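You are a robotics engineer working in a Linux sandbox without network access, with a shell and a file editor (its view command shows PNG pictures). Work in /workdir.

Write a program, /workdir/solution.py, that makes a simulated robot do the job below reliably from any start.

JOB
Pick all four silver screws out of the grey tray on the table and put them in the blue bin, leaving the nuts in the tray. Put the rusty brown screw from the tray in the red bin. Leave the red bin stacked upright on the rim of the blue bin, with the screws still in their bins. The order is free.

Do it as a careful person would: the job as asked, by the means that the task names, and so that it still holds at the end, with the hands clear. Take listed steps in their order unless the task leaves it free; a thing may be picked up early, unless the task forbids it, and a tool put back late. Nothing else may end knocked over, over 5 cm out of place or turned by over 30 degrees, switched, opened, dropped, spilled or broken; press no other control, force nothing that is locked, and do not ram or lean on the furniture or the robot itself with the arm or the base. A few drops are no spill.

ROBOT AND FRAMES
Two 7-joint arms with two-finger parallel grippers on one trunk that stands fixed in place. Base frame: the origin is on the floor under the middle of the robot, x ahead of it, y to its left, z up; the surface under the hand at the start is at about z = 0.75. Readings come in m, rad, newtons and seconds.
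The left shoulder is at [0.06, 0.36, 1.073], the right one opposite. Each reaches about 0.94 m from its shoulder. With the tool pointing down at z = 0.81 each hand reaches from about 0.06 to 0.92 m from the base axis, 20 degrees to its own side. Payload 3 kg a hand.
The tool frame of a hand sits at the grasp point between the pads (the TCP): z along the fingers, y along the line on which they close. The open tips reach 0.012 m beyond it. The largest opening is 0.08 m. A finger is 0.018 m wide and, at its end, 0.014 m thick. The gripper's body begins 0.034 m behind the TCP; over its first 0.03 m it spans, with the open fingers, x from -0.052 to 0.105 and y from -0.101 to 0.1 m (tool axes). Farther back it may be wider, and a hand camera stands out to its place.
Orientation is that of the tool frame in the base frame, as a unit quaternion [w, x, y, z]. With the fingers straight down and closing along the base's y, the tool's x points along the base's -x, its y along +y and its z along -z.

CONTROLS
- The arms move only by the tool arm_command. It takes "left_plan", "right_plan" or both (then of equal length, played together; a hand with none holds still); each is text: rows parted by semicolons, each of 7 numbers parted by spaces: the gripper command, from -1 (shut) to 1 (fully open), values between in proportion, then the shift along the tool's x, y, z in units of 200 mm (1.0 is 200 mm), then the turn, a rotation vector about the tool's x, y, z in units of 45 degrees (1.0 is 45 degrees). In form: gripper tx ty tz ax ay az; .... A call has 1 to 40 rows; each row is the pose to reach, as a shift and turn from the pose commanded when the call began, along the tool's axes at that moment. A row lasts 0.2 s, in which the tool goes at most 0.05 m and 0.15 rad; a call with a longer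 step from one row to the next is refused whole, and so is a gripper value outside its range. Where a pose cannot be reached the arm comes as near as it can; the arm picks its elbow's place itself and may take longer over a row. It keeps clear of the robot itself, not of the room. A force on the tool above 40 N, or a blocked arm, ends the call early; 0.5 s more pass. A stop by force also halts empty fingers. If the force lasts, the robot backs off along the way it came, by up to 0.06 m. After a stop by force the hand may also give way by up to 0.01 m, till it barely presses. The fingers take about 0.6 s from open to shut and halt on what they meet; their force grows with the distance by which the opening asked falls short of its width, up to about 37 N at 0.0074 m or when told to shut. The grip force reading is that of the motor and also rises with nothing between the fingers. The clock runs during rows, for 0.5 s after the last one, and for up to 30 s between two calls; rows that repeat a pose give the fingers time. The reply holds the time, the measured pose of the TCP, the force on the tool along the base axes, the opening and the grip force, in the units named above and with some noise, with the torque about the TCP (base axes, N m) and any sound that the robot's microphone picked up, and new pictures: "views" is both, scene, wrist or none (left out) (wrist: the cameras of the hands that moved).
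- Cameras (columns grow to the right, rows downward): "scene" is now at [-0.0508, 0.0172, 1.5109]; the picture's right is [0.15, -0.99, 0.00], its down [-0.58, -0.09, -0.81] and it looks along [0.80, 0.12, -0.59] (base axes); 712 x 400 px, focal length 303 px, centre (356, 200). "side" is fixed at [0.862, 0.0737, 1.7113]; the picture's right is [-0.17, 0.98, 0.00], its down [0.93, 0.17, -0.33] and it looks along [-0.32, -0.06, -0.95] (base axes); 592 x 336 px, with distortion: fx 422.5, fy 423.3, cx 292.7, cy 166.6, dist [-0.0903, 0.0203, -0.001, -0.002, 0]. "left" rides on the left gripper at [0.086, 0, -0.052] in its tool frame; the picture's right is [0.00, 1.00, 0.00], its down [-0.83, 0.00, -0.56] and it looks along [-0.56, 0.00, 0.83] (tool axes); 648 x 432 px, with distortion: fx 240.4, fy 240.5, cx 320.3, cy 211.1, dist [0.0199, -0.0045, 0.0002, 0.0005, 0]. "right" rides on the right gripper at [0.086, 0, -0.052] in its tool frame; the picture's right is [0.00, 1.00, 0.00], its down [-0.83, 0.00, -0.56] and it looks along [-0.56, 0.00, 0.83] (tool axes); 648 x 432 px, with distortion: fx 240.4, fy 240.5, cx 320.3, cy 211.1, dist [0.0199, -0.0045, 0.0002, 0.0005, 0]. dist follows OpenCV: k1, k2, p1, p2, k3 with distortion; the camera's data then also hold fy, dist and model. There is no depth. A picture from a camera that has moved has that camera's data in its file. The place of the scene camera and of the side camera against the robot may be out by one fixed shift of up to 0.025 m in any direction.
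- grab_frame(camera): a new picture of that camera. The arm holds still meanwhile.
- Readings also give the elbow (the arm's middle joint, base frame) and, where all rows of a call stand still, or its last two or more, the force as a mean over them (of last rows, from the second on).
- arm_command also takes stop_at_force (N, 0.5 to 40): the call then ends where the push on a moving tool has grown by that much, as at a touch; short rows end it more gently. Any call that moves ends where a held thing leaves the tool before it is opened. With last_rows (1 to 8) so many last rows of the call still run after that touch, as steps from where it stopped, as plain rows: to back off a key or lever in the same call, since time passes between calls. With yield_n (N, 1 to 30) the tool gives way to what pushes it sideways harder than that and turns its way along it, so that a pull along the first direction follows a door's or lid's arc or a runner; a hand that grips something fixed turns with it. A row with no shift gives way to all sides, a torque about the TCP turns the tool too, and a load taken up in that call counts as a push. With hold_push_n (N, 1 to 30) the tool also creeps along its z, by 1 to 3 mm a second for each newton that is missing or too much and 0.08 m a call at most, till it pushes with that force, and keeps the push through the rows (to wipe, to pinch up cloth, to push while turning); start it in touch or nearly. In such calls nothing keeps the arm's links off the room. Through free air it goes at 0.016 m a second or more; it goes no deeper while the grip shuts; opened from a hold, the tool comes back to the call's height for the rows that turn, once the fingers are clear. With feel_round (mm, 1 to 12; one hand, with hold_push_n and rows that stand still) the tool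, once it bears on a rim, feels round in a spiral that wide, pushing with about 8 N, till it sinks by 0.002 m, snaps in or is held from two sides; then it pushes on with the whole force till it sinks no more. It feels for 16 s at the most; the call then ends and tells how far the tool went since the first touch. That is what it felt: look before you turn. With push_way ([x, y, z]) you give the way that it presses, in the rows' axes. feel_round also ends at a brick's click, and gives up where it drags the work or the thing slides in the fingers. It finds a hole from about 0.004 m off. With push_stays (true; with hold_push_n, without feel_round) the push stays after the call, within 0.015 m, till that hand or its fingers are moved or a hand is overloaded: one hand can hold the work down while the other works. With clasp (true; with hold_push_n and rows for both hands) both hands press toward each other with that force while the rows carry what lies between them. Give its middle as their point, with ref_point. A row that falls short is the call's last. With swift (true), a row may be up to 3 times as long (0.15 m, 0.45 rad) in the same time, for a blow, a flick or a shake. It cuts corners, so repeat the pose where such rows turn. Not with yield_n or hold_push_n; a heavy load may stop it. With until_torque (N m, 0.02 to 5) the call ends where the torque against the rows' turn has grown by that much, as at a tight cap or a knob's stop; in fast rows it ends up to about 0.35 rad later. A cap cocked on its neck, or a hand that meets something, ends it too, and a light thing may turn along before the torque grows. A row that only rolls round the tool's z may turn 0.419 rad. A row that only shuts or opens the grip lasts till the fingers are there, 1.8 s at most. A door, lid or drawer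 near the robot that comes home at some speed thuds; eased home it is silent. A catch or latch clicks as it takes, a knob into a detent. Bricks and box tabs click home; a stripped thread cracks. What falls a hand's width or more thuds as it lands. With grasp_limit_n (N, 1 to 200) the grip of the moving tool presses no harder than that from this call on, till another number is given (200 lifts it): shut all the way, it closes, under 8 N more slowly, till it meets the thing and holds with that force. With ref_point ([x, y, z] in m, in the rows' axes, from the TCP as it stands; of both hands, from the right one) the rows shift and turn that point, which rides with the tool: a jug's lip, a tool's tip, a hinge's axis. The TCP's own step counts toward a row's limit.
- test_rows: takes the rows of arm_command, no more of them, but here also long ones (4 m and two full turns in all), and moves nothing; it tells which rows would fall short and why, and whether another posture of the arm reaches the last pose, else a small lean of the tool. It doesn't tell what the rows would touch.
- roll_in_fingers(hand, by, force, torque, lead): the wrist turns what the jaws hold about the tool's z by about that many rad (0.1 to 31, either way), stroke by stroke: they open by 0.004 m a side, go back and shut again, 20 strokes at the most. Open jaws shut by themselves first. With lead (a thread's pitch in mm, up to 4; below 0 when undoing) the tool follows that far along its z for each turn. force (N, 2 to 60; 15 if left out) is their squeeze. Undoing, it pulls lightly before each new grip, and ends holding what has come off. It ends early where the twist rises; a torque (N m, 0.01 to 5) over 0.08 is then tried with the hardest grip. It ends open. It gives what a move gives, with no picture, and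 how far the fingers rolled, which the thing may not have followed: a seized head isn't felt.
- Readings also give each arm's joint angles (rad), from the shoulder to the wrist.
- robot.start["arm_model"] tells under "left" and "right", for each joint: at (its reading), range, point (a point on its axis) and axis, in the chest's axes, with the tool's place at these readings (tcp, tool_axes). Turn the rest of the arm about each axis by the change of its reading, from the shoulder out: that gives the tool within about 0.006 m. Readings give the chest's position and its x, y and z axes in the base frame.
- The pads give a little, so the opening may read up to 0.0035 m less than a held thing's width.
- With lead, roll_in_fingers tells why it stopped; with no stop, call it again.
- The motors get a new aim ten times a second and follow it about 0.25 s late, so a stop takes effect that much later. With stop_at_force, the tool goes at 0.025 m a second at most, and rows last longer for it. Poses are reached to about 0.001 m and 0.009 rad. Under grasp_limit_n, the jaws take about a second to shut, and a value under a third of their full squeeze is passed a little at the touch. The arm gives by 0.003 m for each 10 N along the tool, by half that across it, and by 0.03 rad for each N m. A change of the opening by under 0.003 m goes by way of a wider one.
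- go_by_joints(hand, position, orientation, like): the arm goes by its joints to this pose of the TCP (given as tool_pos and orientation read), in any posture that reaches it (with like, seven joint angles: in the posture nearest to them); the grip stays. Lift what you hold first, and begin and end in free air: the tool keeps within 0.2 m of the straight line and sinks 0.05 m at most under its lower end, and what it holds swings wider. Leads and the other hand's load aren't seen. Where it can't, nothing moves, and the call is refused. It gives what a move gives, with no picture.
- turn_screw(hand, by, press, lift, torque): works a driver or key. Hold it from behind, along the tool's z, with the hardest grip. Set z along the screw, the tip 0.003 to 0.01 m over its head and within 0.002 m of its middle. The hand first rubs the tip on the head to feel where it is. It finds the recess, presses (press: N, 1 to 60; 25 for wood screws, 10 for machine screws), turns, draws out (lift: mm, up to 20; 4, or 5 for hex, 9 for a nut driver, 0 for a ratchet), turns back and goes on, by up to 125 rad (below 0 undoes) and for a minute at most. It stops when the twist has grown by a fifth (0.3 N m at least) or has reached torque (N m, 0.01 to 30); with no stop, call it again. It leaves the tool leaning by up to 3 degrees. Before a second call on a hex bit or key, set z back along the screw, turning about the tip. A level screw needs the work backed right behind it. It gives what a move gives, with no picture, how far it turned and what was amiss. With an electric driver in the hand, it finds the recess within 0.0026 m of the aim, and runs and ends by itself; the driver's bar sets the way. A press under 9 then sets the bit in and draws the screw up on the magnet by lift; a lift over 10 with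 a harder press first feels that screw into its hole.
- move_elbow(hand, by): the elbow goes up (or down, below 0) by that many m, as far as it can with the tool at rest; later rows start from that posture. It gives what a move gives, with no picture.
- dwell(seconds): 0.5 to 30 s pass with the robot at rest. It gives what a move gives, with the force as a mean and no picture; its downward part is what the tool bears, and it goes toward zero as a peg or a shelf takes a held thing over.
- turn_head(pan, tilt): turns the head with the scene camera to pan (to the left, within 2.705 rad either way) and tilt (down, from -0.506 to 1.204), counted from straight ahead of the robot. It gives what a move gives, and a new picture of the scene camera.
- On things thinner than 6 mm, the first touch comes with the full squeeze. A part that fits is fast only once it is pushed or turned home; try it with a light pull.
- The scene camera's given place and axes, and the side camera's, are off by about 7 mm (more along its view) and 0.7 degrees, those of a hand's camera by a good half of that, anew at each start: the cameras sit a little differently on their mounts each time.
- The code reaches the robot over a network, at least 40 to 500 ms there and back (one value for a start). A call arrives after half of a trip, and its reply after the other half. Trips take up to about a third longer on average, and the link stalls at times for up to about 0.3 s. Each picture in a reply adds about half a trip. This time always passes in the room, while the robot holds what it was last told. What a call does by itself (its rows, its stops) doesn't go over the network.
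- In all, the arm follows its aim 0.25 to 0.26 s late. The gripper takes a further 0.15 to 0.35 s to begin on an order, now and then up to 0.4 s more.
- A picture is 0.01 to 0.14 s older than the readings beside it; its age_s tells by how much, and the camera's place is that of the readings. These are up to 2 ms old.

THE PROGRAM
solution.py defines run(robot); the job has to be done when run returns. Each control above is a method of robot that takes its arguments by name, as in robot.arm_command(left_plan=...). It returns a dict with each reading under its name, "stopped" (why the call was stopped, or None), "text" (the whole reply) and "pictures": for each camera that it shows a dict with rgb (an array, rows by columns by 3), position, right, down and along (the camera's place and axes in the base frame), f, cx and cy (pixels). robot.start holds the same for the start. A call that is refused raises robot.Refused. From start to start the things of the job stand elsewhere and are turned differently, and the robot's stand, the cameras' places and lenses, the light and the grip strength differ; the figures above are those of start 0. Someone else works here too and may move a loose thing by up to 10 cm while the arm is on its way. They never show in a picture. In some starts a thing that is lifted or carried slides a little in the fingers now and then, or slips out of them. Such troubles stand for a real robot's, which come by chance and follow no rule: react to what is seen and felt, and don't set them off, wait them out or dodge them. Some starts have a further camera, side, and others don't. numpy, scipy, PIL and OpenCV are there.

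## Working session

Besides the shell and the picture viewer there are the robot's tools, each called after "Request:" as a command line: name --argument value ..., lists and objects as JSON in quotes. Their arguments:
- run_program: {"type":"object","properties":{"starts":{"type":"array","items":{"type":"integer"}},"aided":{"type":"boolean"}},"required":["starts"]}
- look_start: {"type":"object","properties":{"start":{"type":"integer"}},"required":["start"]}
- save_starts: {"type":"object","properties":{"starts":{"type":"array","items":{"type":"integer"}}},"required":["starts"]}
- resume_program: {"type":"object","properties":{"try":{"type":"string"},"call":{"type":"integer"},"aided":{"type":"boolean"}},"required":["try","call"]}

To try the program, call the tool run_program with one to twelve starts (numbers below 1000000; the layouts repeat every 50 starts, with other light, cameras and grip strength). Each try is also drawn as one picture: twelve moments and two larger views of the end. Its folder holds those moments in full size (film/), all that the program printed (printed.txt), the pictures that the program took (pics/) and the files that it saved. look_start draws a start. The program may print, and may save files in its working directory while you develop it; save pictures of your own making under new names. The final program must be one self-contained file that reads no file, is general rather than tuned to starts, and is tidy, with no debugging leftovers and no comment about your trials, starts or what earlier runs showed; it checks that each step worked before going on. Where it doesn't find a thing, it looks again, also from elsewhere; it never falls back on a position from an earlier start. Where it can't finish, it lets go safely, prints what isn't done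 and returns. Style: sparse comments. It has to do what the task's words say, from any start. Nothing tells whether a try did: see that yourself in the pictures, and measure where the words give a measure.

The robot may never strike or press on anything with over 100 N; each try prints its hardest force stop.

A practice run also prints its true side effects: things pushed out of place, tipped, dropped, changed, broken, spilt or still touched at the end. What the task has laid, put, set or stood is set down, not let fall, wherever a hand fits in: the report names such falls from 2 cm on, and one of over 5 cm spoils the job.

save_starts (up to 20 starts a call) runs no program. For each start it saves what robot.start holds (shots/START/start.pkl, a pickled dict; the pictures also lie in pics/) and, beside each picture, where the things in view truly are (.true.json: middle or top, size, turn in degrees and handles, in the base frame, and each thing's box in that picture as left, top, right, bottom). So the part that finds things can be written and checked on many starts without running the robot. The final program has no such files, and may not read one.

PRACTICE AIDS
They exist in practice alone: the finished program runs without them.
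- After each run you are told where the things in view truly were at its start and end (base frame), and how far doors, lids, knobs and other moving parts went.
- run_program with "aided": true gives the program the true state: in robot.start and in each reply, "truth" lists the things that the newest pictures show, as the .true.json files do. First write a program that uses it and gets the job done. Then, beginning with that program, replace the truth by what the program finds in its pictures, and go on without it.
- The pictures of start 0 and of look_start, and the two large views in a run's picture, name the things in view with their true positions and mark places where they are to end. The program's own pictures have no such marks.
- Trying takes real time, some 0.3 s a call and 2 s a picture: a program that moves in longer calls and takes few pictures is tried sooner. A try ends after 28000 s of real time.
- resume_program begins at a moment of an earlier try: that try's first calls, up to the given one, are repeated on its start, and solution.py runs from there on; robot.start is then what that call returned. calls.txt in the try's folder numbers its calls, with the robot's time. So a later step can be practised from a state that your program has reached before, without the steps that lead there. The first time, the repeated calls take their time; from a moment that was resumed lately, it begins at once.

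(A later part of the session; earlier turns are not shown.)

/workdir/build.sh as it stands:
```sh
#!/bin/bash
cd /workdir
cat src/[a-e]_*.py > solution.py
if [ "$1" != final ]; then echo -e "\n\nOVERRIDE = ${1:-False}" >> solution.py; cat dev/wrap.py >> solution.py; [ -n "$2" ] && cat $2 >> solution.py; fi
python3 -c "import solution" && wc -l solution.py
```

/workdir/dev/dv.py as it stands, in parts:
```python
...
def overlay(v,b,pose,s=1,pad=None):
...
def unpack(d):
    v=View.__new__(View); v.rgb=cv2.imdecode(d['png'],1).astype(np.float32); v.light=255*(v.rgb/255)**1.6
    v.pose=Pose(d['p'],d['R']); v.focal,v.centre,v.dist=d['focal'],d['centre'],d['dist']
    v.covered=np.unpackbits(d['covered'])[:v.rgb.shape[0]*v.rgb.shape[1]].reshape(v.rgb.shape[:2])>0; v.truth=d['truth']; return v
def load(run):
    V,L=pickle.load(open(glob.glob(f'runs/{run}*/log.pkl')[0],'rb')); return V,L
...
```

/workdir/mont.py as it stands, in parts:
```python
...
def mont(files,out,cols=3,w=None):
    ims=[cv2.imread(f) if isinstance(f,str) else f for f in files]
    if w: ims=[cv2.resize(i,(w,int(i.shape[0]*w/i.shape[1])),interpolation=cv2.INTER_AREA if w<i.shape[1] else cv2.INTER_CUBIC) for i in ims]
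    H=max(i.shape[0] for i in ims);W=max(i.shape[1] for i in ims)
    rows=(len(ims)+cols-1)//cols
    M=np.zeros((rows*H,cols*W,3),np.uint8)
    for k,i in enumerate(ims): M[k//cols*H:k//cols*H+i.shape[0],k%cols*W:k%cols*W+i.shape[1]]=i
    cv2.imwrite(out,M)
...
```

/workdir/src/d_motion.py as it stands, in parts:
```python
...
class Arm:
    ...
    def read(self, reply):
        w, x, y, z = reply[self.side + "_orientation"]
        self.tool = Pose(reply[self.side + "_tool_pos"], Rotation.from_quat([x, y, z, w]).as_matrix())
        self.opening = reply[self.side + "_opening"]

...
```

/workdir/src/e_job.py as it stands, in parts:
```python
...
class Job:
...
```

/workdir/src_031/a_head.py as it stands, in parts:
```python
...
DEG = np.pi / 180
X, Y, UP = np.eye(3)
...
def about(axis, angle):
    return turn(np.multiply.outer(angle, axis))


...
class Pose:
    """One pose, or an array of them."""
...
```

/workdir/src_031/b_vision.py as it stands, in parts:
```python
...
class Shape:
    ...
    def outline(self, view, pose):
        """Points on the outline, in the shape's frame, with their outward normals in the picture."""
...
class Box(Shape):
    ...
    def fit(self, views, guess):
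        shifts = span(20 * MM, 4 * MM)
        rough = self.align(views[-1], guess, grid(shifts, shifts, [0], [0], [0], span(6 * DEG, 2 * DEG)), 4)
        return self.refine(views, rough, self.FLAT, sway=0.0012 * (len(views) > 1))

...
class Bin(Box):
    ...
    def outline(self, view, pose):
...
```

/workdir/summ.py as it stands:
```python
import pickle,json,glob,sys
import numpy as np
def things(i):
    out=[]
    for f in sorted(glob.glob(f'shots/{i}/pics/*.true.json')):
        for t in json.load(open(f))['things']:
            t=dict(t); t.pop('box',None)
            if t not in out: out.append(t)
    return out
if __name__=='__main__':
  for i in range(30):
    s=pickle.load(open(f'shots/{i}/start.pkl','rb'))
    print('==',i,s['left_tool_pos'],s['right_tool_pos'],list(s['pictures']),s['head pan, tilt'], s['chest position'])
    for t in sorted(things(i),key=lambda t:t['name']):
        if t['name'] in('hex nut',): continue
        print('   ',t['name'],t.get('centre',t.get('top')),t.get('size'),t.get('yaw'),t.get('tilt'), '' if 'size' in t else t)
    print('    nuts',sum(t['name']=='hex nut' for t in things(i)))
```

View /workdir/runs/040_start41/film.png

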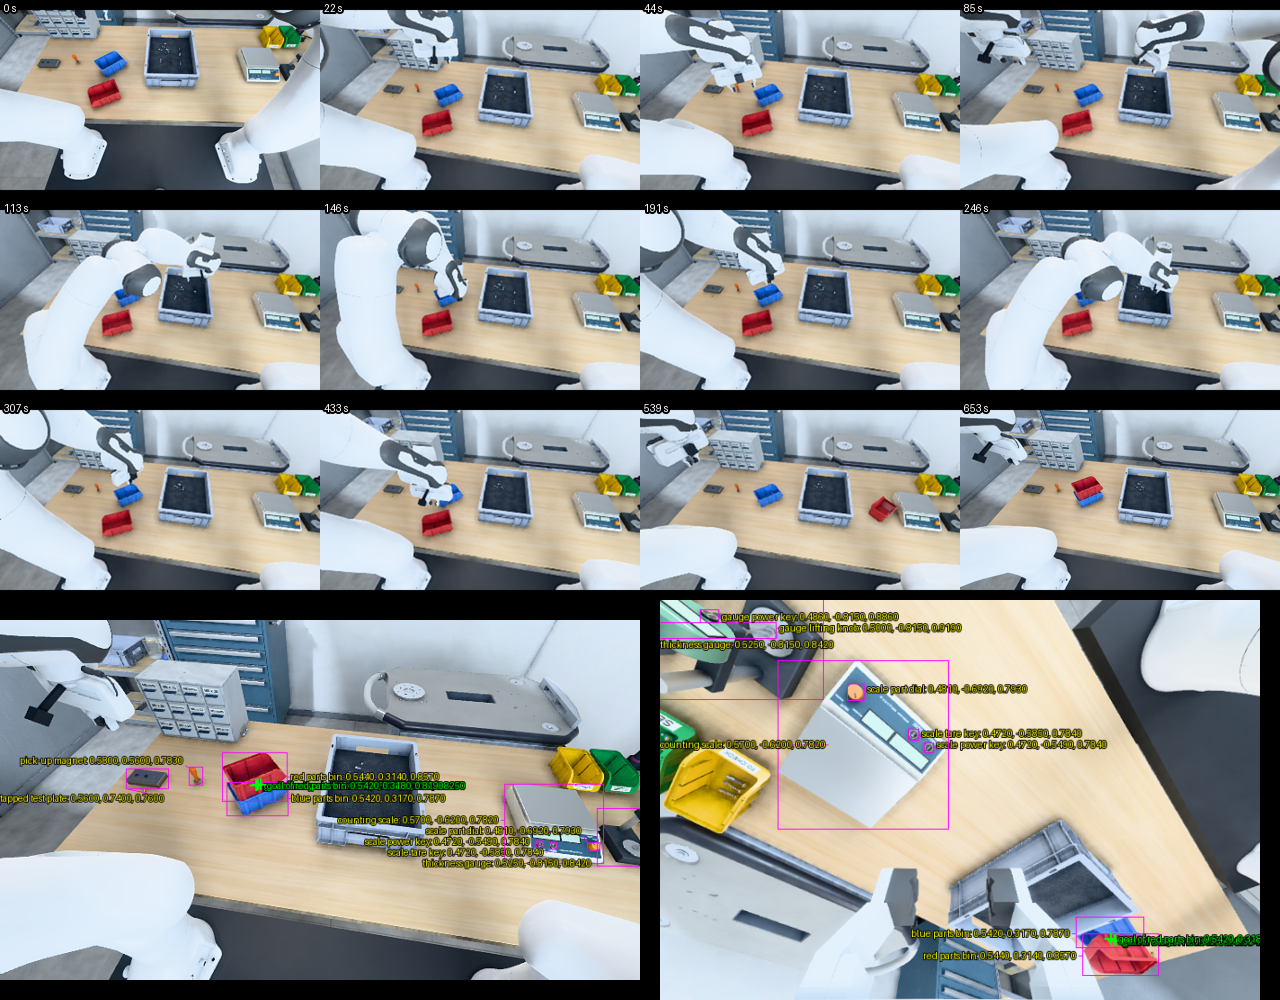

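```bash
cd /workdir; tail -100 runs/040_start41/calls.txt | awk '{printf "%s:%s:%s ", $1,$2,substr($4,1,4)}'; echo; ls runs/040_start41/pics | grep png | tail -16; cat mont.py
```

```text
242:447.4:test 243:447.6:test 244:456.6:arm_ 245:458.5:arm_ 246:458.8:grab 247:460.0:arm_ 248:464.8:arm_ 249:469.2:arm_ 250:470.8:arm_ 251:471.8:arm_ 252:472.9:move 253:473.1:test 254:475.6:arm_ 255:475.9:grab 256:478.0:move 257:478.3:test 258:484.6:arm_ 259:488.9:arm_ 260:489.9:arm_ 261:491.3:move 262:491.6:test 263:497.9:arm_ 264:498.2:grab 265:500.2:move 266:500.4:test 267:506.7:arm_ 268:511.1:arm_ 269:512.2:arm_ 270:513.3:move 271:513.5:test 272:517.5:arm_ 273:517.7:grab 274:519.0:move 275:519.2:test 276:525.9:arm_ 277:529.9:arm_ 278:532.0:arm_ 279:533.1:arm_ 280:534.1:move 281:534.4:test 282:537.9:arm_ 283:539.1:move 284:539.3:test 285:543.9:arm_ 286:544.1:grab 287:545.4:move 288:545.7:test 289:551.6:arm_ 290:551.9:grab 291:553.3:move 292:553.5:test 293:557.9:arm_ 294:559.4:move 295:559.6:test 296:563.1:arm_ 297:563.4:grab 298:564.7:move 299:565.0:test 300:570.5:arm_ 301:570.8:grab 302:572.2:move 303:572.5:test 304:572.7:test 305:572.9:test 306:575.9:arm_ 307:576.1:grab 308:577.2:arm_ 309:582.2:arm_ 310:586.0:arm_ 311:587.5:arm_ 312:588.6:arm_ 313:589.7:move 314:589.9:test 315:598.8:arm_ 316:599.9:arm_ 317:600.2:grab 318:601.6:move 319:601.8:test 320:607.1:arm_ 321:610.9:arm_ 322:611.9:arm_ 323:614.1:arm_ 324:619.8:arm_ 325:621.6:arm_ 326:623.6:arm_ 327:624.7:arm_ 328:625.8:move 329:626.0:test 330:634.8:arm_ 331:636.1:move 332:636.4:test 333:641.3:arm_ 334:641.5:grab 335:642.8:move 336:643.0:test 337:646.8:arm_ 338:647.0:grab 339:648.7:move 340:649.0:test 341:652.6:arm_ 
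260_left.png
264_left.png
268_left.png
273_left.png
284_right.png
293_right.png
303_right.png
313_right.png
327_left.png
331_left.png
338_right.png
343_right.png
349_right.png
359_right.png
378_left.png
382_left.png
import cv2,numpy as np,sys
def mont(files,out,cols=3,w=None):
    ims=[cv2.imread(f) if isinstance(f,str) else f for f in files]
    if w: ims=[cv2.resize(i,(w,int(i.shape[0]*w/i.shape[1])),interpolation=cv2.INTER_AREA if w<i.shape[1] else cv2.INTER_CUBIC) for i in ims]
    H=max(i.shape[0] for i in ims);W=max(i.shape[1] for i in ims)
    rows=(len(ims)+cols-1)//cols
    M=np.zeros((rows*H,cols*W,3),np.uint8)
    for k,i in enumerate(ims): M[k//cols*H:k//cols*H+i.shape[0],k%cols*W:k%cols*W+i.shape[1]]=i
    cv2.imwrite(out,M)
if __name__=='__main__':
    mont(sys.argv[4:],sys.argv[1],int(sys.argv[2]),int(sys.argv[3]) or None)
```

```bash
cd /workdir; for f in dev/x[1-5].py; do echo "== $f"; cat $f | head -30; done; sed -n 205,243p runs/040_start41/calls.txt | awk '{printf "%s:%s:%s ", $1,$2,substr($4,1,4)}'
```

```text
== dev/x1.py

def run(robot):
    g = Ground(); g.unknown[:] = TABLE; g.build([], [])
    a = Arm(robot, "left", g); b = Arm(robot, "right", g)
    b.park()
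    def show(tag, r):
        S = a.shoulder; W = a.tool.p - .207 * a.tool.R[:, 2]; ax = (W - S) / norm(W - S); E = np.array(r["left_elbow"]) - S; E = E - ax * (E @ ax)
        u = UP - ax * ax[2]; u /= norm(u); v = np.cross(u, ax)
        print(tag, np.round(r["left_joint angles"], 2), "sw %.0f" % np.degrees(np.arctan2(E @ v, E @ u)), r["time_s"])
    def go(way):
        goal = a.unchart(np.array([way], float))[0]
        try: a.travel(goal)
        except Trouble: print("short")
        show(way, robot.dwell(seconds=0.5))
    def up():
        r = robot.move_elbow(hand="left", by=0.3); a.read(r); show("   elbow", r)
    for s in (0, -1, -2, -3, -2, 0, 1.5, 0): go([0, .5, 1.0, 0, 0, s])
    up()
    go([-.6, .4, .95, 0, 0, -2.5]); go([-.6, .4, .95, 0, 0, -3.1]); up(); up()
    go([-.6, .75, .92, 0, 0, -3.1]); up()
    go([0, .75, .92, 0, 0, 1.5]); up()
    go([-.6, .3, .92, 0, 0, 0]); up()
    go([0, .3, .92, 0, 0, -3]); up()
== dev/x2.py


def _do(self):
    self.attempt(self.prepare)
    self.survey()
    nuts = np.mean([p.spot for p in self.parts if p.form == "nut"], axis=0)
    self.scan(self.look_twice(self.nearest_arm(nuts), nuts, 0.15), nuts, 0.06)
    arm = self.pick(self.screws("rusty")[0])
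    self.set_down(arm)
    for d in (0.15, 0.2):
        self.scan(self.look_twice(arm, self.strays[0], d), self.strays[0], 0.1)
Job.do = _do
== dev/x3.py


def _do(self):
    global FORWARD
    [a.calibrate() for a in self.arms]; [self.locate(b) for b in self.bins.values()]
    for f in (7, 11, -4.5, 2.5):
        FORWARD = f * MM
        self.stacked = False
        print("F", f)
        self.attempt(self.empty_hands)
        self.attempt(self.stack)
    for arm in self.arms:
        self.attempt(arm.park)
Job.do = _do
== dev/x4.py


N = collections.Counter()
RNG = np.random.default_rng(int(time.time()))


def _off(r):
    return about(UP, RNG.uniform(0, 7)) @ X * r


def _drop(arm):
    grip, arm.grip = arm.grip, 0.04
    arm.robot.arm_command(**arm.plan([arm.aim] * 4))
    arm.grip = grip
    arm.read(arm.robot.arm_command(**arm.plan([arm.aim] * 4)))
    print("DROP", arm.aim.p.round(2))
    raise Trouble("staged slip")


_deposit, _pick, _take, _place = Job.deposit, Job.pick, Job.take_red, Job.place_red
def deposit(self, arm, bin):
    N["d"] += 1
    if N["d"] == 1:
        arm.rise(0.04)
        way = arm.route(arm.aim, Pose(bin.pose.p + UP * 0.16, arm.aim.R))
        over = [i for i, p in enumerate(way) if not self.tray.covers(p.p, 0.02) and not bin.covers(p.p, 0.01)]
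        arm.follow(way[:(over[0] if over and RNG.random() < 0.7 else len(way) // 3) + 1])
        _drop(arm)
    if N["d"] == 4:
        bin.pose = bin.pose.shifted(_off(0.09)); self.update(); print("MOVED blue")
== dev/x5.py


def run(robot):
    G = Ground(); G.unknown[:] = TABLE; G.build([], [])
    class R:
        def __getattr__(s, n): return getattr(robot, n)
    r = R(); r.start = dict(robot.start)
    side = "left" if robot.start["left_opening"] < 0.012 else "right"
    r.start.setdefault("arm_model", {side: {"point": [[0.06, -0.36, 0]], "range": [[-3, 3]] * 7}})
    arm = Arm(r, side, G); arm.grip = 0
    print(side, arm.opening)
    a = arm.aim.shifted(UP * 0.07)
    b = Pose([0.55, 0.1 * arm.sign, 0.95], about(UP, 0.6) @ a.R)
    try:
        arm.follow(line(arm.aim, a))
        for k in range(20):
            arm.follow(line(arm.aim, b) + line(b, a))
            print(k, arm.opening, end="; ")
            if arm.opening < 0.002:
                break
    except Trouble as t:
        print(k, t, arm.opening)
205:372.1:move 206:372.4:test 207:379.7:arm_ 208:379.9:grab 209:381.0:arm_ 210:386.4:arm_ 211:388.4:arm_ 212:389.6:arm_ 213:390.9:move 214:391.2:test 215:399.1:arm_ 216:399.4:grab 217:401.9:move 218:402.1:test 219:410.9:arm_ 220:413.1:arm_ 221:414.1:move 222:414.4:test 223:419.0:arm_ 224:419.2:grab 225:420.6:move 226:420.8:test 227:426.4:arm_ 228:426.6:grab 229:428.1:move 230:428.4:test 231:431.0:arm_ 232:431.2:grab 233:432.6:move 234:432.9:test 235:439.6:arm_ 236:439.9:grab 237:441.4:move 238:441.6:test 239:445.5:arm_ 240:446.9:move 241:447.1:test 242:447.4:test 243:447.6:test 
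```

```bash
cd /workdir; python3 mont.py v/a.png 2 640 runs/040_start41/pics/{264,268,273}_left.png runs/040_start41/pics/284_right.png; ls runs/040_start41/pics | grep png | tail -24 | tr '\n' ' '
```

```text
203_left.png 212_left.png 219_right.png 224_right.png 228_right.png 238_right.png 242_right.png 251_right.png 260_left.png 264_left.png 268_left.png 273_left.png 284_right.png 293_right.png 303_right.png 313_right.png 327_left.png 331_left.png 338_right.png 343_right.png 349_right.png 359_right.png 378_left.png 382_left.png 
```

View /workdir/v/a.png

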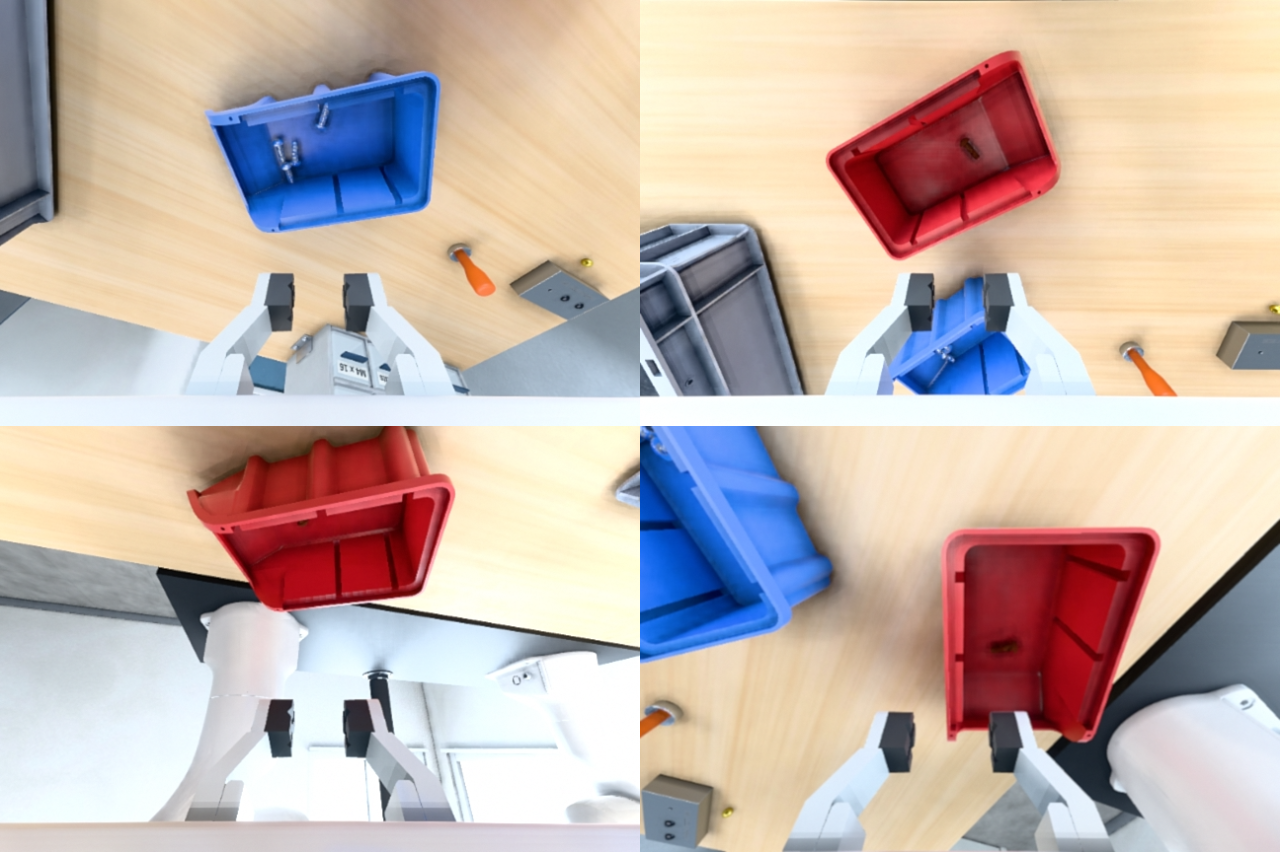

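```bash
cd /workdir; cp -r src src_040; cat > dev/x6.py <<'E'


_jinit = Job.__init__
def _stack_only(self, robot):
    _jinit(self, robot)
    self.missing = {"silver": 0, "rusty": 0}
Job.__init__ = _stack_only
E
./build.sh False dev/x6.py; python3 mont.py v/a.png 2 640 runs/040_start41/pics/{293,303,313,359}_right.png
```

```text
1616 solution.py
```

View /workdir/v/a.png

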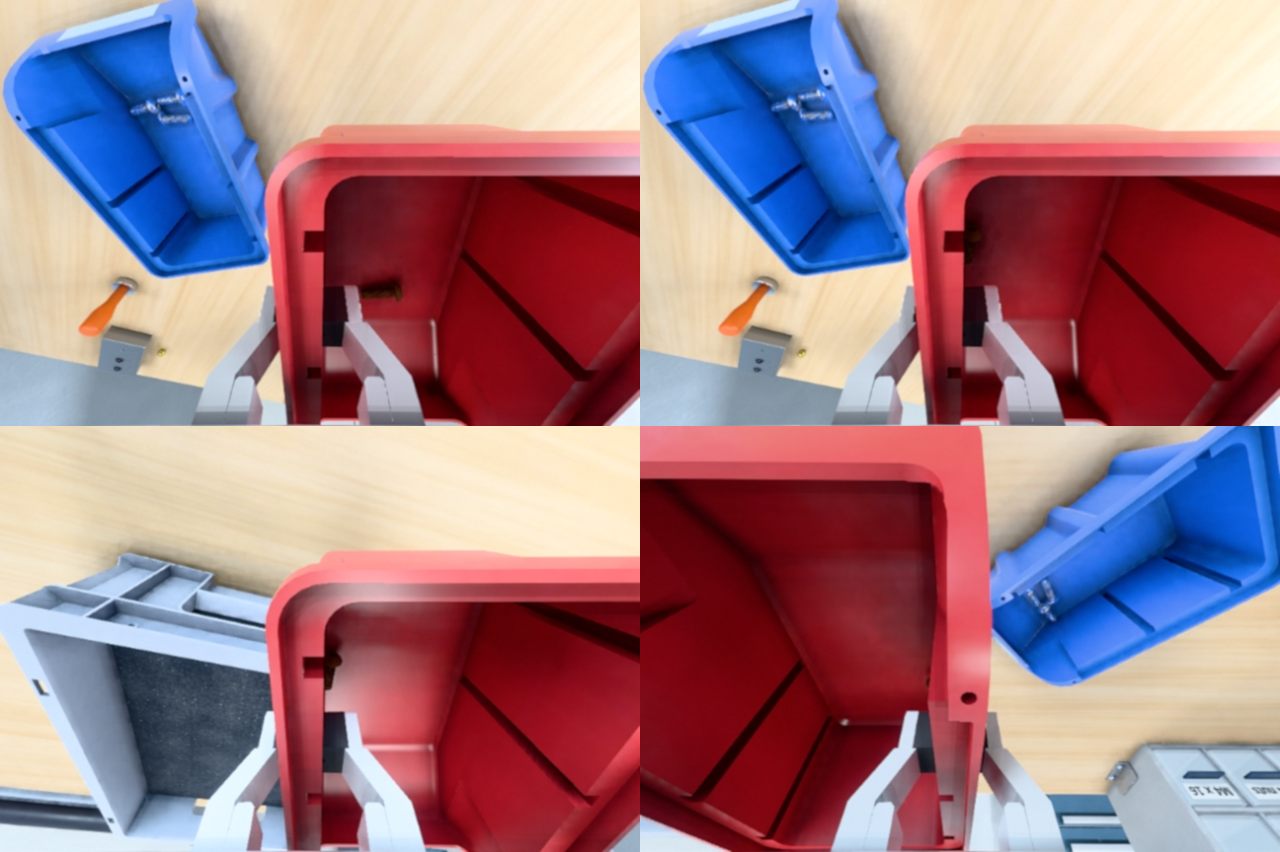

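Request:
resume_program --try "040_start41" --call 221 --aided true

```text
start 41: the program ran to its end; ended at 662 s after 131 calls; force stops 0; side effects: none; picture: runs/041_start41/film.png
truly, at the start (base frame, m): button head screw middle [0.541, 0.01, 0.826], turned -90.0 degrees; blue parts bin middle [0.546, 0.319, 0.787], turned 41.0 degrees; button head screw middle [0.529, -0.11, 0.819], turned -90.0 degrees; button head screw middle [0.601, -0.11, 0.826], turned -90.0 degrees; button head screw middle [0.649, -0.11, 0.819], turned -90.0 degrees; rusty screw middle [0.529, -0.05, 0.819], turned -90.0 degrees; red parts bin middle [0.316, 0.321, 0.787], turned -153.0 degrees; blue bin's stacking rim top [0.545, 0.32, 0.819], turned 41.0 degrees; hex nut middle [0.643, -0.035, 0.817], turned -48.0 degrees; hex nut middle [0.668, -0.009, 0.82], turned -139.0 degrees; hex nut middle [0.648, -0.024, 0.817], turned -85.0 degrees; hex nut middle [0.626, -0.037, 0.817], turned -71.0 degrees; hex nut middle [0.703, -0.016, 0.817], turned -90.0 degrees; hex nut middle [0.675, 0.0, 0.817], turned -53.0 degrees; hex nut middle [0.617, -0.018, 0.817], turned -105.0 degrees; hex nut middle [0.639, 0.007, 0.817], turned -62.0 degrees
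truly, at the end (base frame, m): blue parts bin middle [0.548, 0.321, 0.787], turned 41.0 degrees; button head screw middle [0.573, 0.294, 0.758], turned 128.0 degrees; button head screw middle [0.568, 0.309, 0.757], turned -52.0 degrees; rusty screw middle [0.561, 0.304, 0.827], turned -44.0 degrees; red parts bin middle [0.552, 0.316, 0.857], turned 40.0 degrees; blue bin's stacking rim top [0.547, 0.322, 0.819], turned 41.0 degrees; scale power key middle [0.472, -0.549, 0.784], slid to -0.0 (shut 0.0, open 0.002); scale tare key middle [0.472, -0.585, 0.784], slid to -0.0 (shut 0.0, open 0.002); scale part dial middle [0.481, -0.692, 0.793], turned to -45.0 degrees (shut -45.0, open 45.0); counting scale middle [0.57, -0.62, 0.782], turned -90.0 degrees; pick-up magnet middle [0.58, 0.56, 0.783], turned -90.0 degrees; thickness gauge middle [0.525, -0.815, 0.842], turned -90.0 degrees; tapped test plate middle [0.56, 0.74, 0.76], turned -90.0 degrees
truly, parts that move: scale power key slides from 0 (shut) to 2 (open) mm: -0 at the start, -0 to -0 on the way, -0 at the end; scale tare key slides from 0 (shut) to 2 (open) mm: -0 at the start, -0 to -0 on the way, -0 at the end; scale part dial turns from -45 (shut) to 45 (open) degrees: -45 at the start, -45 to -45 on the way, -45 at the end; top right small parts cabinet drawer slides from 0 (shut) to 125 (open) mm: 0 at the start, 0 to 0 on the way, 0 at the end; gauge lifting knob slides from 0 (shut) to 25 (open) mm: -0 at the start, -0 to -0 on the way, -0 at the end; middle right small parts cabinet drawer slides from 0 (shut) to 125 (open) mm: 0 at the start, 0 to 0 on the way, 0 at the end; top third small parts cabinet drawer slides from 0 (shut) to 125 (open) mm: 0 at the start, 0 to 0 on the way, 0 at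 the end; middle third small parts cabinet drawer slides from 0 (shut) to 125 (open) mm: 0 at the start, 0 to 0 on the way, 0 at the end
check [ 4.8 -0.   1.6  0.5 -0.5  0.1] 0
cpu 14 views 24
```

```bash
cd /workdir; cat runs/041_start41/trace.txt | cut -c1-220
```

```text
    calibrate left () -> [-1.3459  3.348  -9.3479 -0.9625  0.199   0.7396]
    calibrate right () -> [ 1.4063 -3.3244 -5.5748 -1.5654  1.4947 -1.6666]
    find blue bin ((v3), [0.5592 0.3277 0.75  ] yaw -50.0 p/r -0.0/0.0) -> ([0.5445 0.3163 0.75  ] yaw -48.8 p/r -0.0/0.0, 0.8758, [0. 0. 0.])
    find blue bin ((v3, v4), [0.5445 0.3163 0.75  ] yaw -48.8 p/r -0.0/0.0) -> ([0.5455 0.3194 0.75  ] yaw -49.1 p/r -0.0/0.0, 0.9482, [0.0091 0.0026 0.0008])
    learn_tilt left ([0.0091 0.0026 0.0008]) -> [8.1844 2.7968 1.5004]
    find red bin ((v6), [0.324  0.3289 0.75  ] yaw 120.0 p/r -0.0/0.0) -> ([0.3178 0.322  0.75  ] yaw 117.4 p/r -0.0/0.0, 0.9873, [0. 0. 0.])
    find red bin ((v6, v7), [0.3178 0.322  0.75  ] yaw 117.4 p/r -0.0/0.0) -> ([0.3171 0.3207 0.75  ] yaw 117.1 p/r -0.0/0.0, 0.9457, [-0.0035 -0.0012  0.0007])
    learn_tilt left ([-0.0035 -0.0012  0.0007]) -> [6.4385 2.1763 1.8406]
[454s] stack ()
    find blue bin ((v8), [0.5455 0.3194 0.75  ] yaw -49.1 p/r -0.0/0.0) -> ([0.546  0.3202 0.75  ] yaw -49.1 p/r -0.0/0.0, 0.8648, [0. 0. 0.])
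    find blue bin ((v8, v9), [0.546  0.3202 0.75  ] yaw -49.1 p/r -0.0/0.0) -> ([1.0426 0.4848 0.75  ] yaw -175.6 p/r -0.0/0.0, 0.8125, [ 0.0001 -0.0001 -0.0001])
    learn_tilt left ([ 0.0001 -0.0001 -0.0001]) -> [6.4772 2.1544 1.8209]
    find red bin ((v10), [0.3171 0.3207 0.75  ] yaw 117.1 p/r -0.0/0.0) -> ([0.3169 0.3201 0.75  ] yaw 117.3 p/r -0.0/0.0, 0.8788, [0. 0. 0.])
    find red bin ((v10, v11), [0.3169 0.3201 0.75  ] yaw 117.3 p/r -0.0/0.0) -> ([0.3178 0.3197 0.75  ] yaw 115.4 p/r -0.0/0.0, 0.9023, [-0.0054 -0.0189  0.0242])
    learn_tilt left ([-0.0054 -0.0189  0.0242]) -> [ 5.1411 -2.5915  7.8472]
[482s] take_red (right, ..., ())
    refine red bin (v12) step [ 0.1593  0.3352  0.      0.      0.     52.2707] share 0.52
    feel right ([0.2852 0.2886 0.801 ] yaw -61.6 p/r 0.0/0.0, 3) -> False at [0.2845 0.2879 0.8013] yaw -61.8 p/r 0.0/0.2 F [0.9, -0.1, 0.5]
    set_grip right (0, 7) -> 0.0081
    set_grip right (0) -> 0.0081
[517s] set_down (right)
      #56 TRUTH red parts bin [0.316, 0.321, 0.787] -153.0 -> [0.239, -0.02, 0.989] -45.0 tilt 0
      #61 TRUTH red parts bin [0.239, -0.02, 0.989] -45.0 -> [0.398, 0.242, 0.788] -120.0 tilt 0
         blue [0.546, 0.319, 0.787] 41.0 0         red  [0.398, 0.242, 0.788] -120.0 0
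    feel right ([0.3888 0.1966 0.793 ] yaw -30.0 p/r 0.0/0.0) -> True at [0.3885 0.1969 0.8015] yaw -30.3 p/r -0.1/-0.1 F [0.9, -0.4, -0.5]
    set_grip right (0.0320) -> 0.0323
[538s] stack ()
    find blue bin ((v14), [1.0426 0.4848 0.75  ] yaw -175.6 p/r -0.0/0.0) -> ([1.058  0.4557 0.75  ] yaw 179.5 p/r -0.0/0.0, 0.2155, [0. 0. 0.])
    find blue bin ((v14), [1.058  0.4557 0.75  ] yaw 179.5 p/r -0.0/0.0) -> ([1.0577 0.4352 0.75  ] yaw 179.4 p/r -0.0/0.0, 0.2222, [0. 0. 0.])
    find blue bin ((v16), [0.5618 0.3306 0.75  ] yaw -50.0 p/r -0.0/0.0) -> ([0.5448 0.3196 0.75  ] yaw -49.7 p/r -0.0/0.0, 0.8193, [0. 0. 0.])
    find blue bin ((v16, v17), [0.5448 0.3196 0.75  ] yaw -49.7 p/r -0.0/0.0) -> ([0.5449 0.3196 0.75  ] yaw -49.7 p/r -0.0/0.0, 0.8046, [-0.0002 -0.0006  0.0002])
    learn_tilt left ([-0.0002 -0.0006  0.0002]) -> [ 5.103  -2.7084  7.8937]
    find red bin ((v18), [0.4  0.24 0.75] yaw 150.0 p/r -0.0/0.0) -> ([0.3984 0.2414 0.75  ] yaw 149.1 p/r -0.0/0.0, 0.8797, [0. 0. 0.])
    find red bin ((v18, v19), [0.3984 0.2414 0.75  ] yaw 149.1 p/r -0.0/0.0) -> ([0.3971 0.2411 0.75  ] yaw 148.9 p/r -0.0/0.0, 0.8505, [-0.0076 -0.0036 -0.0004])
    learn_tilt left ([-0.0076 -0.0036 -0.0004]) -> [ 3.8361 -3.3131  7.8277]
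[594s] take_red (left, ..., ((poses, 0.0300), (poses, 0.0100)))
    refine red bin (v20) step [-1.8681 -2.0549  0.      0.      0.     14.8256] share 0.71
    feel left ([0.3883 0.1985 0.8016] yaw -30.2 p/r 4.0/0.0, 3) -> False at [0.3899 0.2001 0.8023] yaw -30.3 p/r 3.9/-0.0 F [-1.0, 0.4, 0.1]
    set_grip left (0, 7) -> 0.0082
    set_grip left (0) -> 0.0082
[618s] place_red (left)
      #106 TRUTH red parts bin [0.397, 0.242, 0.787] -120.0 -> [0.421, 0.396, 0.887] -45.0 tilt 4
    find blue bin ((v21), [0.5449 0.3196 0.75  ] yaw -49.7 p/r -0.0/0.0) -> ([0.5469 0.3172 0.75  ] yaw -49.6 p/r -0.0/0.0, 0.7854, [0. 0. 0.])
      #111 TRUTH red parts bin [0.421, 0.396, 0.887] -45.0 -> [0.55, 0.314, 0.86] 40.0 tilt 5
         blue [0.546, 0.319, 0.787] 41.0 0         red  [0.55, 0.314, 0.86] 40.0 5
    feel left ([0.5748 0.3534 0.8662] yaw 130.8 p/r 4.0/-5.0, 2) -> True at [0.5746 0.3536 0.872 ] yaw 130.7 p/r 3.9/-4.9 F [0.1, 0.7, 0.5]
      #114 TRUTH red parts bin [0.55, 0.314, 0.86] 40.0 -> [0.555, 0.316, 0.863] 41.0 tilt 5
         blue [0.547, 0.321, 0.787] 41.0 0         red  [0.555, 0.316, 0.863] 41.0 5
    feel left ([0.579 0.357 0.874] yaw 130.8 p/r 4.0/-5.0, 6) -> False at [0.5795 0.3565 0.8742] yaw 131.2 p/r 4.3/-5.1 F [0.8, -0.1, -0.5]
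      #116 TRUTH red parts bin [0.555, 0.316, 0.863] 41.0 -> [0.552, 0.315, 0.858] 40.0 tilt 0
         blue [0.547, 0.321, 0.787] 40.0 0         red  [0.552, 0.315, 0.858] 40.0 0
    feel left ([0.5767 0.355  0.8738] yaw 130.4 p/r 4.0/0.0, 4) -> False at [0.575  0.3551 0.8728] yaw 130.4 p/r 4.1/-0.1 F [-0.3, 0.1, -1.0]
         blue [0.548, 0.321, 0.787] 41.0 0         red  [0.552, 0.316, 0.857] 40.0 0
    feel left ([0.5771 0.3554 0.8688] yaw 130.4 p/r 4.0/0.0, 2) -> True at [0.5761 0.3551 0.8717] yaw 130.4 p/r 4.1/-0.1 F [-0.2, 0.0, -1.0]
    set_grip left (0.0320) -> 0.0321
[649s] check_stack ()
    refine red bin (v22, v23) step [ 0.9264  0.3392  1.5958  9.2485 -8.0278 -4.9871] share 0.82
    refine blue bin (v22, v23) step [-3.8917  0.4334  0.      0.      0.     -6.4223] share 0.92
check [ 4.8 -0.   1.6  0.5 -0.5  0.1] 0
```

```bash
cd /workdir; ./build.sh final >/dev/null; cat > dev/t44.py <<'E'
exec(open('dev/dv.py').read())
V,L=load('041_start41')
b,r=Bin('blue'),Bin('red')
v9=unpack(V[9]); v10=unpack(V[10]); v11=unpack(V[11]); v8=unpack(V[8])
wrong=Pose([1.0426,.4848,.75],about(UP,-175.6*DEG))
good=Pose([.546,.319,.75],about(UP,-49*DEG)); red=Pose([.3165,.321,.75],about(UP,117*DEG))
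print(len(b.outline(v8,wrong)[0]),len(b.outline(v9,wrong)[0]),b.fit([v8,v9],good)[1:])
mont([overlay(v9,b,wrong),overlay(v9,b,good),overlay(v10,r,red,2,20),overlay(v11,r,red,2,20)],'v/a.png',2)
E
python3 dev/t44.py
```

```text
0 16 (np.float64(0.8065693430656934), array([-0.0039, -0.0004, -0.0001]))
```

View /workdir/v/a.png

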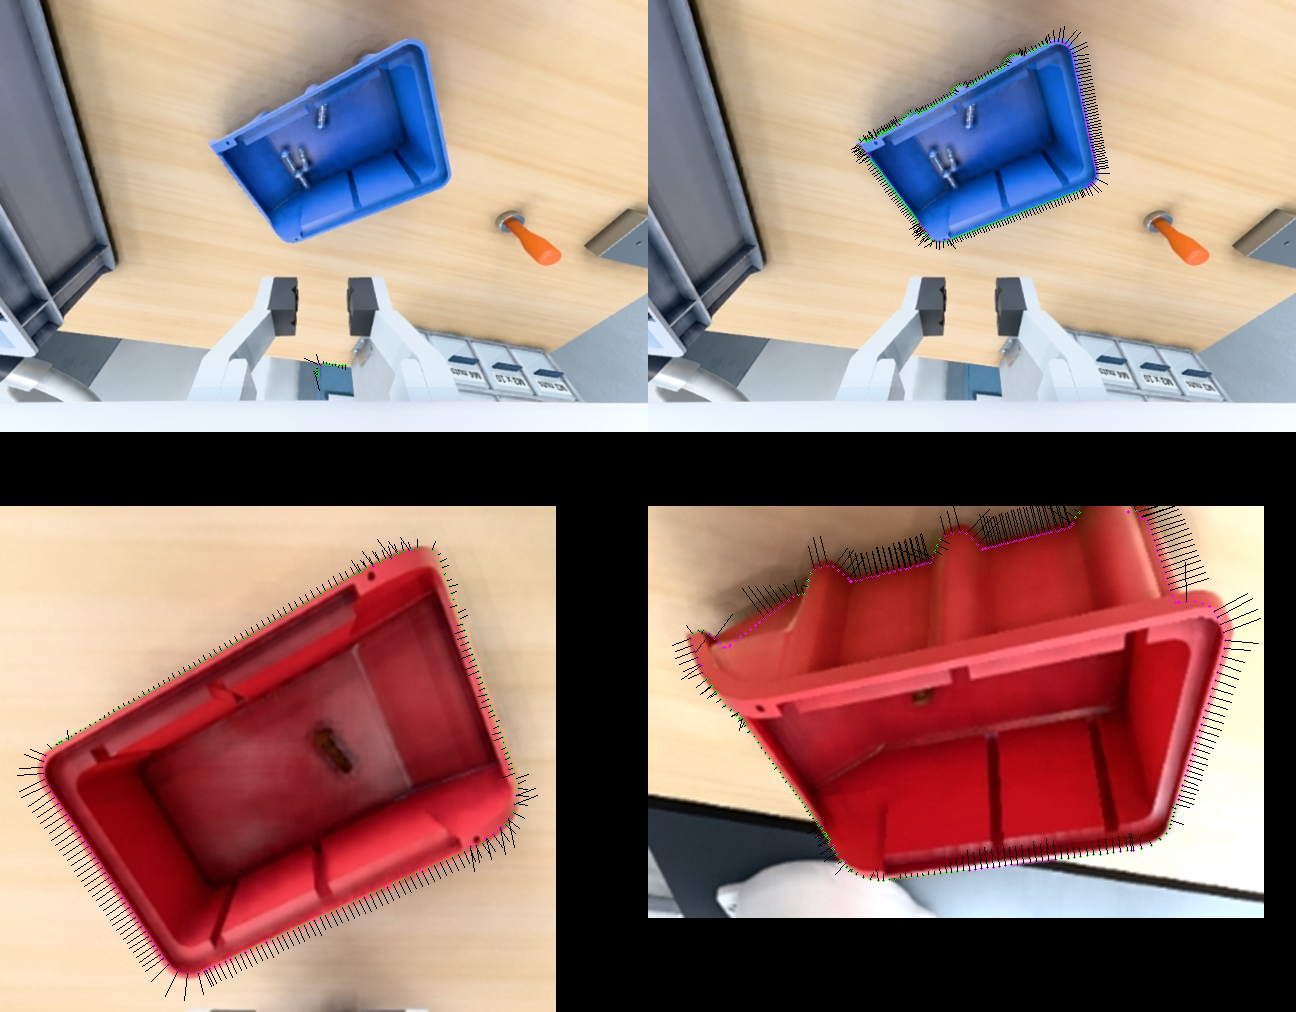

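```bash
cd /workdir; ./build.sh False
```

```text
1609 solution.py
```

Request:
run_program --starts '[41]' --aided true

```text
start 41: the program ran to its end; ended at 529 s after 284 calls; force stops 0; side effects: none; picture: runs/042_start41/film.png
truly, at the start (base frame, m): button head screw middle [0.541, 0.01, 0.826], turned -90.0 degrees; blue parts bin middle [0.546, 0.319, 0.787], turned 41.0 degrees; button head screw middle [0.529, -0.11, 0.819], turned -90.0 degrees; button head screw middle [0.601, -0.11, 0.826], turned -90.0 degrees; button head screw middle [0.649, -0.11, 0.819], turned -90.0 degrees; rusty screw middle [0.529, -0.05, 0.819], turned -90.0 degrees; red parts bin middle [0.316, 0.321, 0.787], turned -153.0 degrees; blue bin's stacking rim top [0.545, 0.32, 0.819], turned 41.0 degrees; hex nut middle [0.643, -0.035, 0.817], turned -48.0 degrees; hex nut middle [0.668, -0.009, 0.82], turned -139.0 degrees; hex nut middle [0.648, -0.024, 0.817], turned -85.0 degrees; hex nut middle [0.626, -0.037, 0.817], turned -71.0 degrees; hex nut middle [0.703, -0.016, 0.817], turned -90.0 degrees; hex nut middle [0.675, 0.0, 0.817], turned -53.0 degrees; hex nut middle [0.617, -0.018, 0.817], turned -105.0 degrees; hex nut middle [0.639, 0.007, 0.817], turned -62.0 degrees
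truly, at the end (base frame, m): blue parts bin middle [0.543, 0.317, 0.787], turned 41.0 degrees; button head screw middle [0.552, 0.297, 0.757], turned -55.0 degrees; button head screw middle [0.553, 0.293, 0.762], turned 167.0 degrees; rusty screw middle [0.507, 0.305, 0.827], turned 48.0 degrees; red parts bin middle [0.542, 0.317, 0.857], turned 41.0 degrees; blue bin's stacking rim top [0.542, 0.318, 0.819], turned 41.0 degrees; gauge lifting knob middle [0.5, -0.815, 0.919], slid to -0.0 (shut 0.0, open 0.025); scale power key middle [0.472, -0.549, 0.784], slid to -0.0 (shut 0.0, open 0.002); scale tare key middle [0.472, -0.585, 0.784], slid to -0.0 (shut 0.0, open 0.002); gauge power key middle [0.486, -0.815, 0.886], slid to -0.0 (shut 0.0, open 0.002); scale part dial middle [0.481, -0.692, 0.793], turned to -45.0 degrees (shut -45.0, open 45.0); counting scale middle [0.57, -0.62, 0.782], turned -90.0 degrees; pick-up magnet middle [0.58, 0.56, 0.783], turned -90.0 degrees; thickness gauge middle [0.525, -0.815, 0.842], turned -90.0 degrees; tapped test plate middle [0.56, 0.74, 0.76], turned -90.0 degrees
truly, parts that move: scale power key slides from 0 (shut) to 2 (open) mm: -0 at the start, -0 to -0 on the way, -0 at the end; scale tare key slides from 0 (shut) to 2 (open) mm: -0 at the start, -0 to -0 on the way, -0 at the end; scale part dial turns from -45 (shut) to 45 (open) degrees: -45 at the start, -45 to -45 on the way, -45 at the end; top right small parts cabinet drawer slides from 0 (shut) to 125 (open) mm: 0 at the start, 0 to 0 on the way, 0 at the end; gauge lifting knob slides from 0 (shut) to 25 (open) mm: -0 at the start, -0 to -0 on the way, -0 at the end; middle right small parts cabinet drawer slides from 0 (shut) to 125 (open)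 mm: 0 at the start, 0 to 0 on the way, 0 at the end; gauge power key slides from 0 (shut) to 2 (open) mm: -0 at the start, -0 to -0 on the way, -0 at the end
check [-2.6 -0.6 -0.2 -0.  -0.2 -0.1] 0
cpu 28 views 50
```

```bash
cd /workdir; ./build.sh final; grep -n "calibrate\|learn_tilt" runs/042_start41/trace.txt | cut -c1-150; awk '/stack \(\)/{f=1} f' runs/042_start41/trace.txt | cut -c1-200
```

```text
1436 solution.py
1:    calibrate left () -> [-1.065   2.744  -7.0951  1.329  -0.1289 -0.9023]
2:    calibrate right () -> [ 2.1956 -1.7796 -1.4307  1.3213  0.6707  1.023 ]
5:    learn_tilt left ([0.0049 0.003  0.0006]) -> [ 6.2122  2.843  -0.3147]
8:    learn_tilt left ([-0.0023  0.0002  0.0003]) -> [ 5.0399  2.9577 -0.1402]
13:    learn_tilt right ([ 0.0024 -0.0003 -0.0039]) -> [ 3.7656  0.3343 -2.8446]
89:    learn_tilt left ([-0.0013 -0.0002  0.0001]) -> [ 4.609   2.8959 -0.1184]
92:    learn_tilt left ([-0.0013 -0.0004  0.0024]) -> [4.273  2.7962 0.4797]
[398s] stack ()
    find blue bin ((v42), [0.5459 0.3191 0.75  ] yaw -49.0 p/r -0.0/0.0) -> ([0.5458 0.3192 0.75  ] yaw -49.0 p/r -0.0/0.0, 1.0000, [0. 0. 0.])
    find blue bin ((v42, v43), [0.5458 0.3192 0.75  ] yaw -49.0 p/r -0.0/0.0) -> ([0.546  0.3193 0.75  ] yaw -49.0 p/r -0.0/0.0, 0.9852, [-0.0013 -0.0002  0.0001])
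    learn_tilt left ([-0.0013 -0.0002  0.0001]) -> [ 4.609   2.8959 -0.1184]
    find red bin ((v44), [0.3158 0.3209 0.75  ] yaw 117.6 p/r -0.0/0.0) -> ([0.3175 0.3211 0.75  ] yaw 117.2 p/r -0.0/0.0, 0.9298, [0. 0. 0.])
    find red bin ((v44, v45), [0.3175 0.3211 0.75  ] yaw 117.2 p/r -0.0/0.0) -> ([0.3173 0.3208 0.75  ] yaw 117.2 p/r -0.0/0.0, 0.9356, [-0.0013 -0.0004  0.0024])
    learn_tilt left ([-0.0013 -0.0004  0.0024]) -> [4.273  2.7962 0.4797]
[437s] take_red (right, ..., ((poses, 0.0300), (poses, 0.0100)))
    refine red bin (v46) step [1.4154 0.9494 0.     0.     0.     7.0751] share 0.98
    feel right ([0.3596 0.3309 0.8021] yaw -62.4 p/r -8.0/0.0, 3) -> False at [0.3592 0.3321 0.8023] yaw -62.3 p/r -8.0/-0.0 F [0.3, 0.8, 0.1]
    set_grip right (0, 7) -> 0.0081
    set_grip right (0) -> 0.0081
[471s] place_red (right)
      #256 TRUTH red parts bin [0.316, 0.321, 0.787] -153.0 -> [0.406, 0.275, 0.894] -150.0 tilt 8
    find blue bin ((v47), [0.546  0.3193 0.75  ] yaw -49.0 p/r -0.0/0.0) -> ([0.5449 0.3197 0.75  ] yaw -48.8 p/r -0.0/0.0, 0.9352, [0. 0. 0.])
      #261 TRUTH red parts bin [0.406, 0.275, 0.894] -150.0 -> [0.544, 0.319, 0.86] 41.0 tilt 5
         blue [0.546, 0.319, 0.787] 41.0 0         red  [0.544, 0.319, 0.86] 41.0 5
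    feel right ([0.505  0.2974 0.8668] yaw 131.9 p/r -8.0/5.0, 2) -> True at [0.5043 0.2974 0.8715] yaw 131.6 p/r -8.0/4.9 F [-1.1, -0.2, 1.4]
      #264 TRUTH red parts bin [0.544, 0.319, 0.86] 41.0 -> [0.54, 0.317, 0.863] 41.0 tilt 5
         blue [0.544, 0.318, 0.787] 41.0 0         red  [0.54, 0.317, 0.863] 41.0 5
    feel right ([0.5009 0.2938 0.8735] yaw 131.9 p/r -8.0/5.0, 6) -> False at [0.5004 0.2946 0.8738] yaw 132.2 p/r -8.0/4.9 F [0.1, -0.3, -0.8]
      #266 TRUTH red parts bin [0.54, 0.317, 0.863] 41.0 -> [0.542, 0.317, 0.859] 41.0 tilt 0
         blue [0.543, 0.317, 0.787] 41.0 0         red  [0.542, 0.317, 0.859] 41.0 0
    feel right ([0.5032 0.2958 0.8733] yaw 131.2 p/r -8.0/0.0, 4) -> False at [0.5025 0.295  0.8741] yaw 131.4 p/r -8.2/0.2 F [0.0, 0.1, 0.1]
         blue [0.543, 0.317, 0.787] 41.0 0         red  [0.542, 0.317, 0.857] 41.0 0
    feel right ([0.5028 0.2955 0.8683] yaw 131.2 p/r -8.0/0.0, 2) -> True at [0.5023 0.2958 0.8712] yaw 131.4 p/r -8.0/0.3 F [-0.4, -0.7, 0.3]
    set_grip right (0.0320) -> 0.0323
[503s] check_stack ()
    refine red bin (v48, v49) step [-3.2407 -0.9671 -0.196  -0.7552 -3.2735 -1.0491] share 0.77
    refine blue bin (v48, v49) step [-0.629  -0.3789  0.      0.      0.     -0.1166] share 0.95
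check [-2.6 -0.6 -0.2 -0.  -0.2 -0.1] 0
```

```bash
cd /workdir; cat > solution.py <<'E'
def run(robot):
    s = robot.start
    print(s["text"][:160].replace("\n", " | "))
    print(s["stopped"], s["right_tool_pos"], s["right_orientation"], s["right_wrist_force"], s["right_opening"])
    for cam in ("scene", "right"):
        for t in robot.grab_frame(camera=cam).get("truth", []):
            if t["name"].endswith("parts bin"):
                print(t["name"], t["centre"], t["yaw"], t["tilt"])
E
```

```text
(no output)
```

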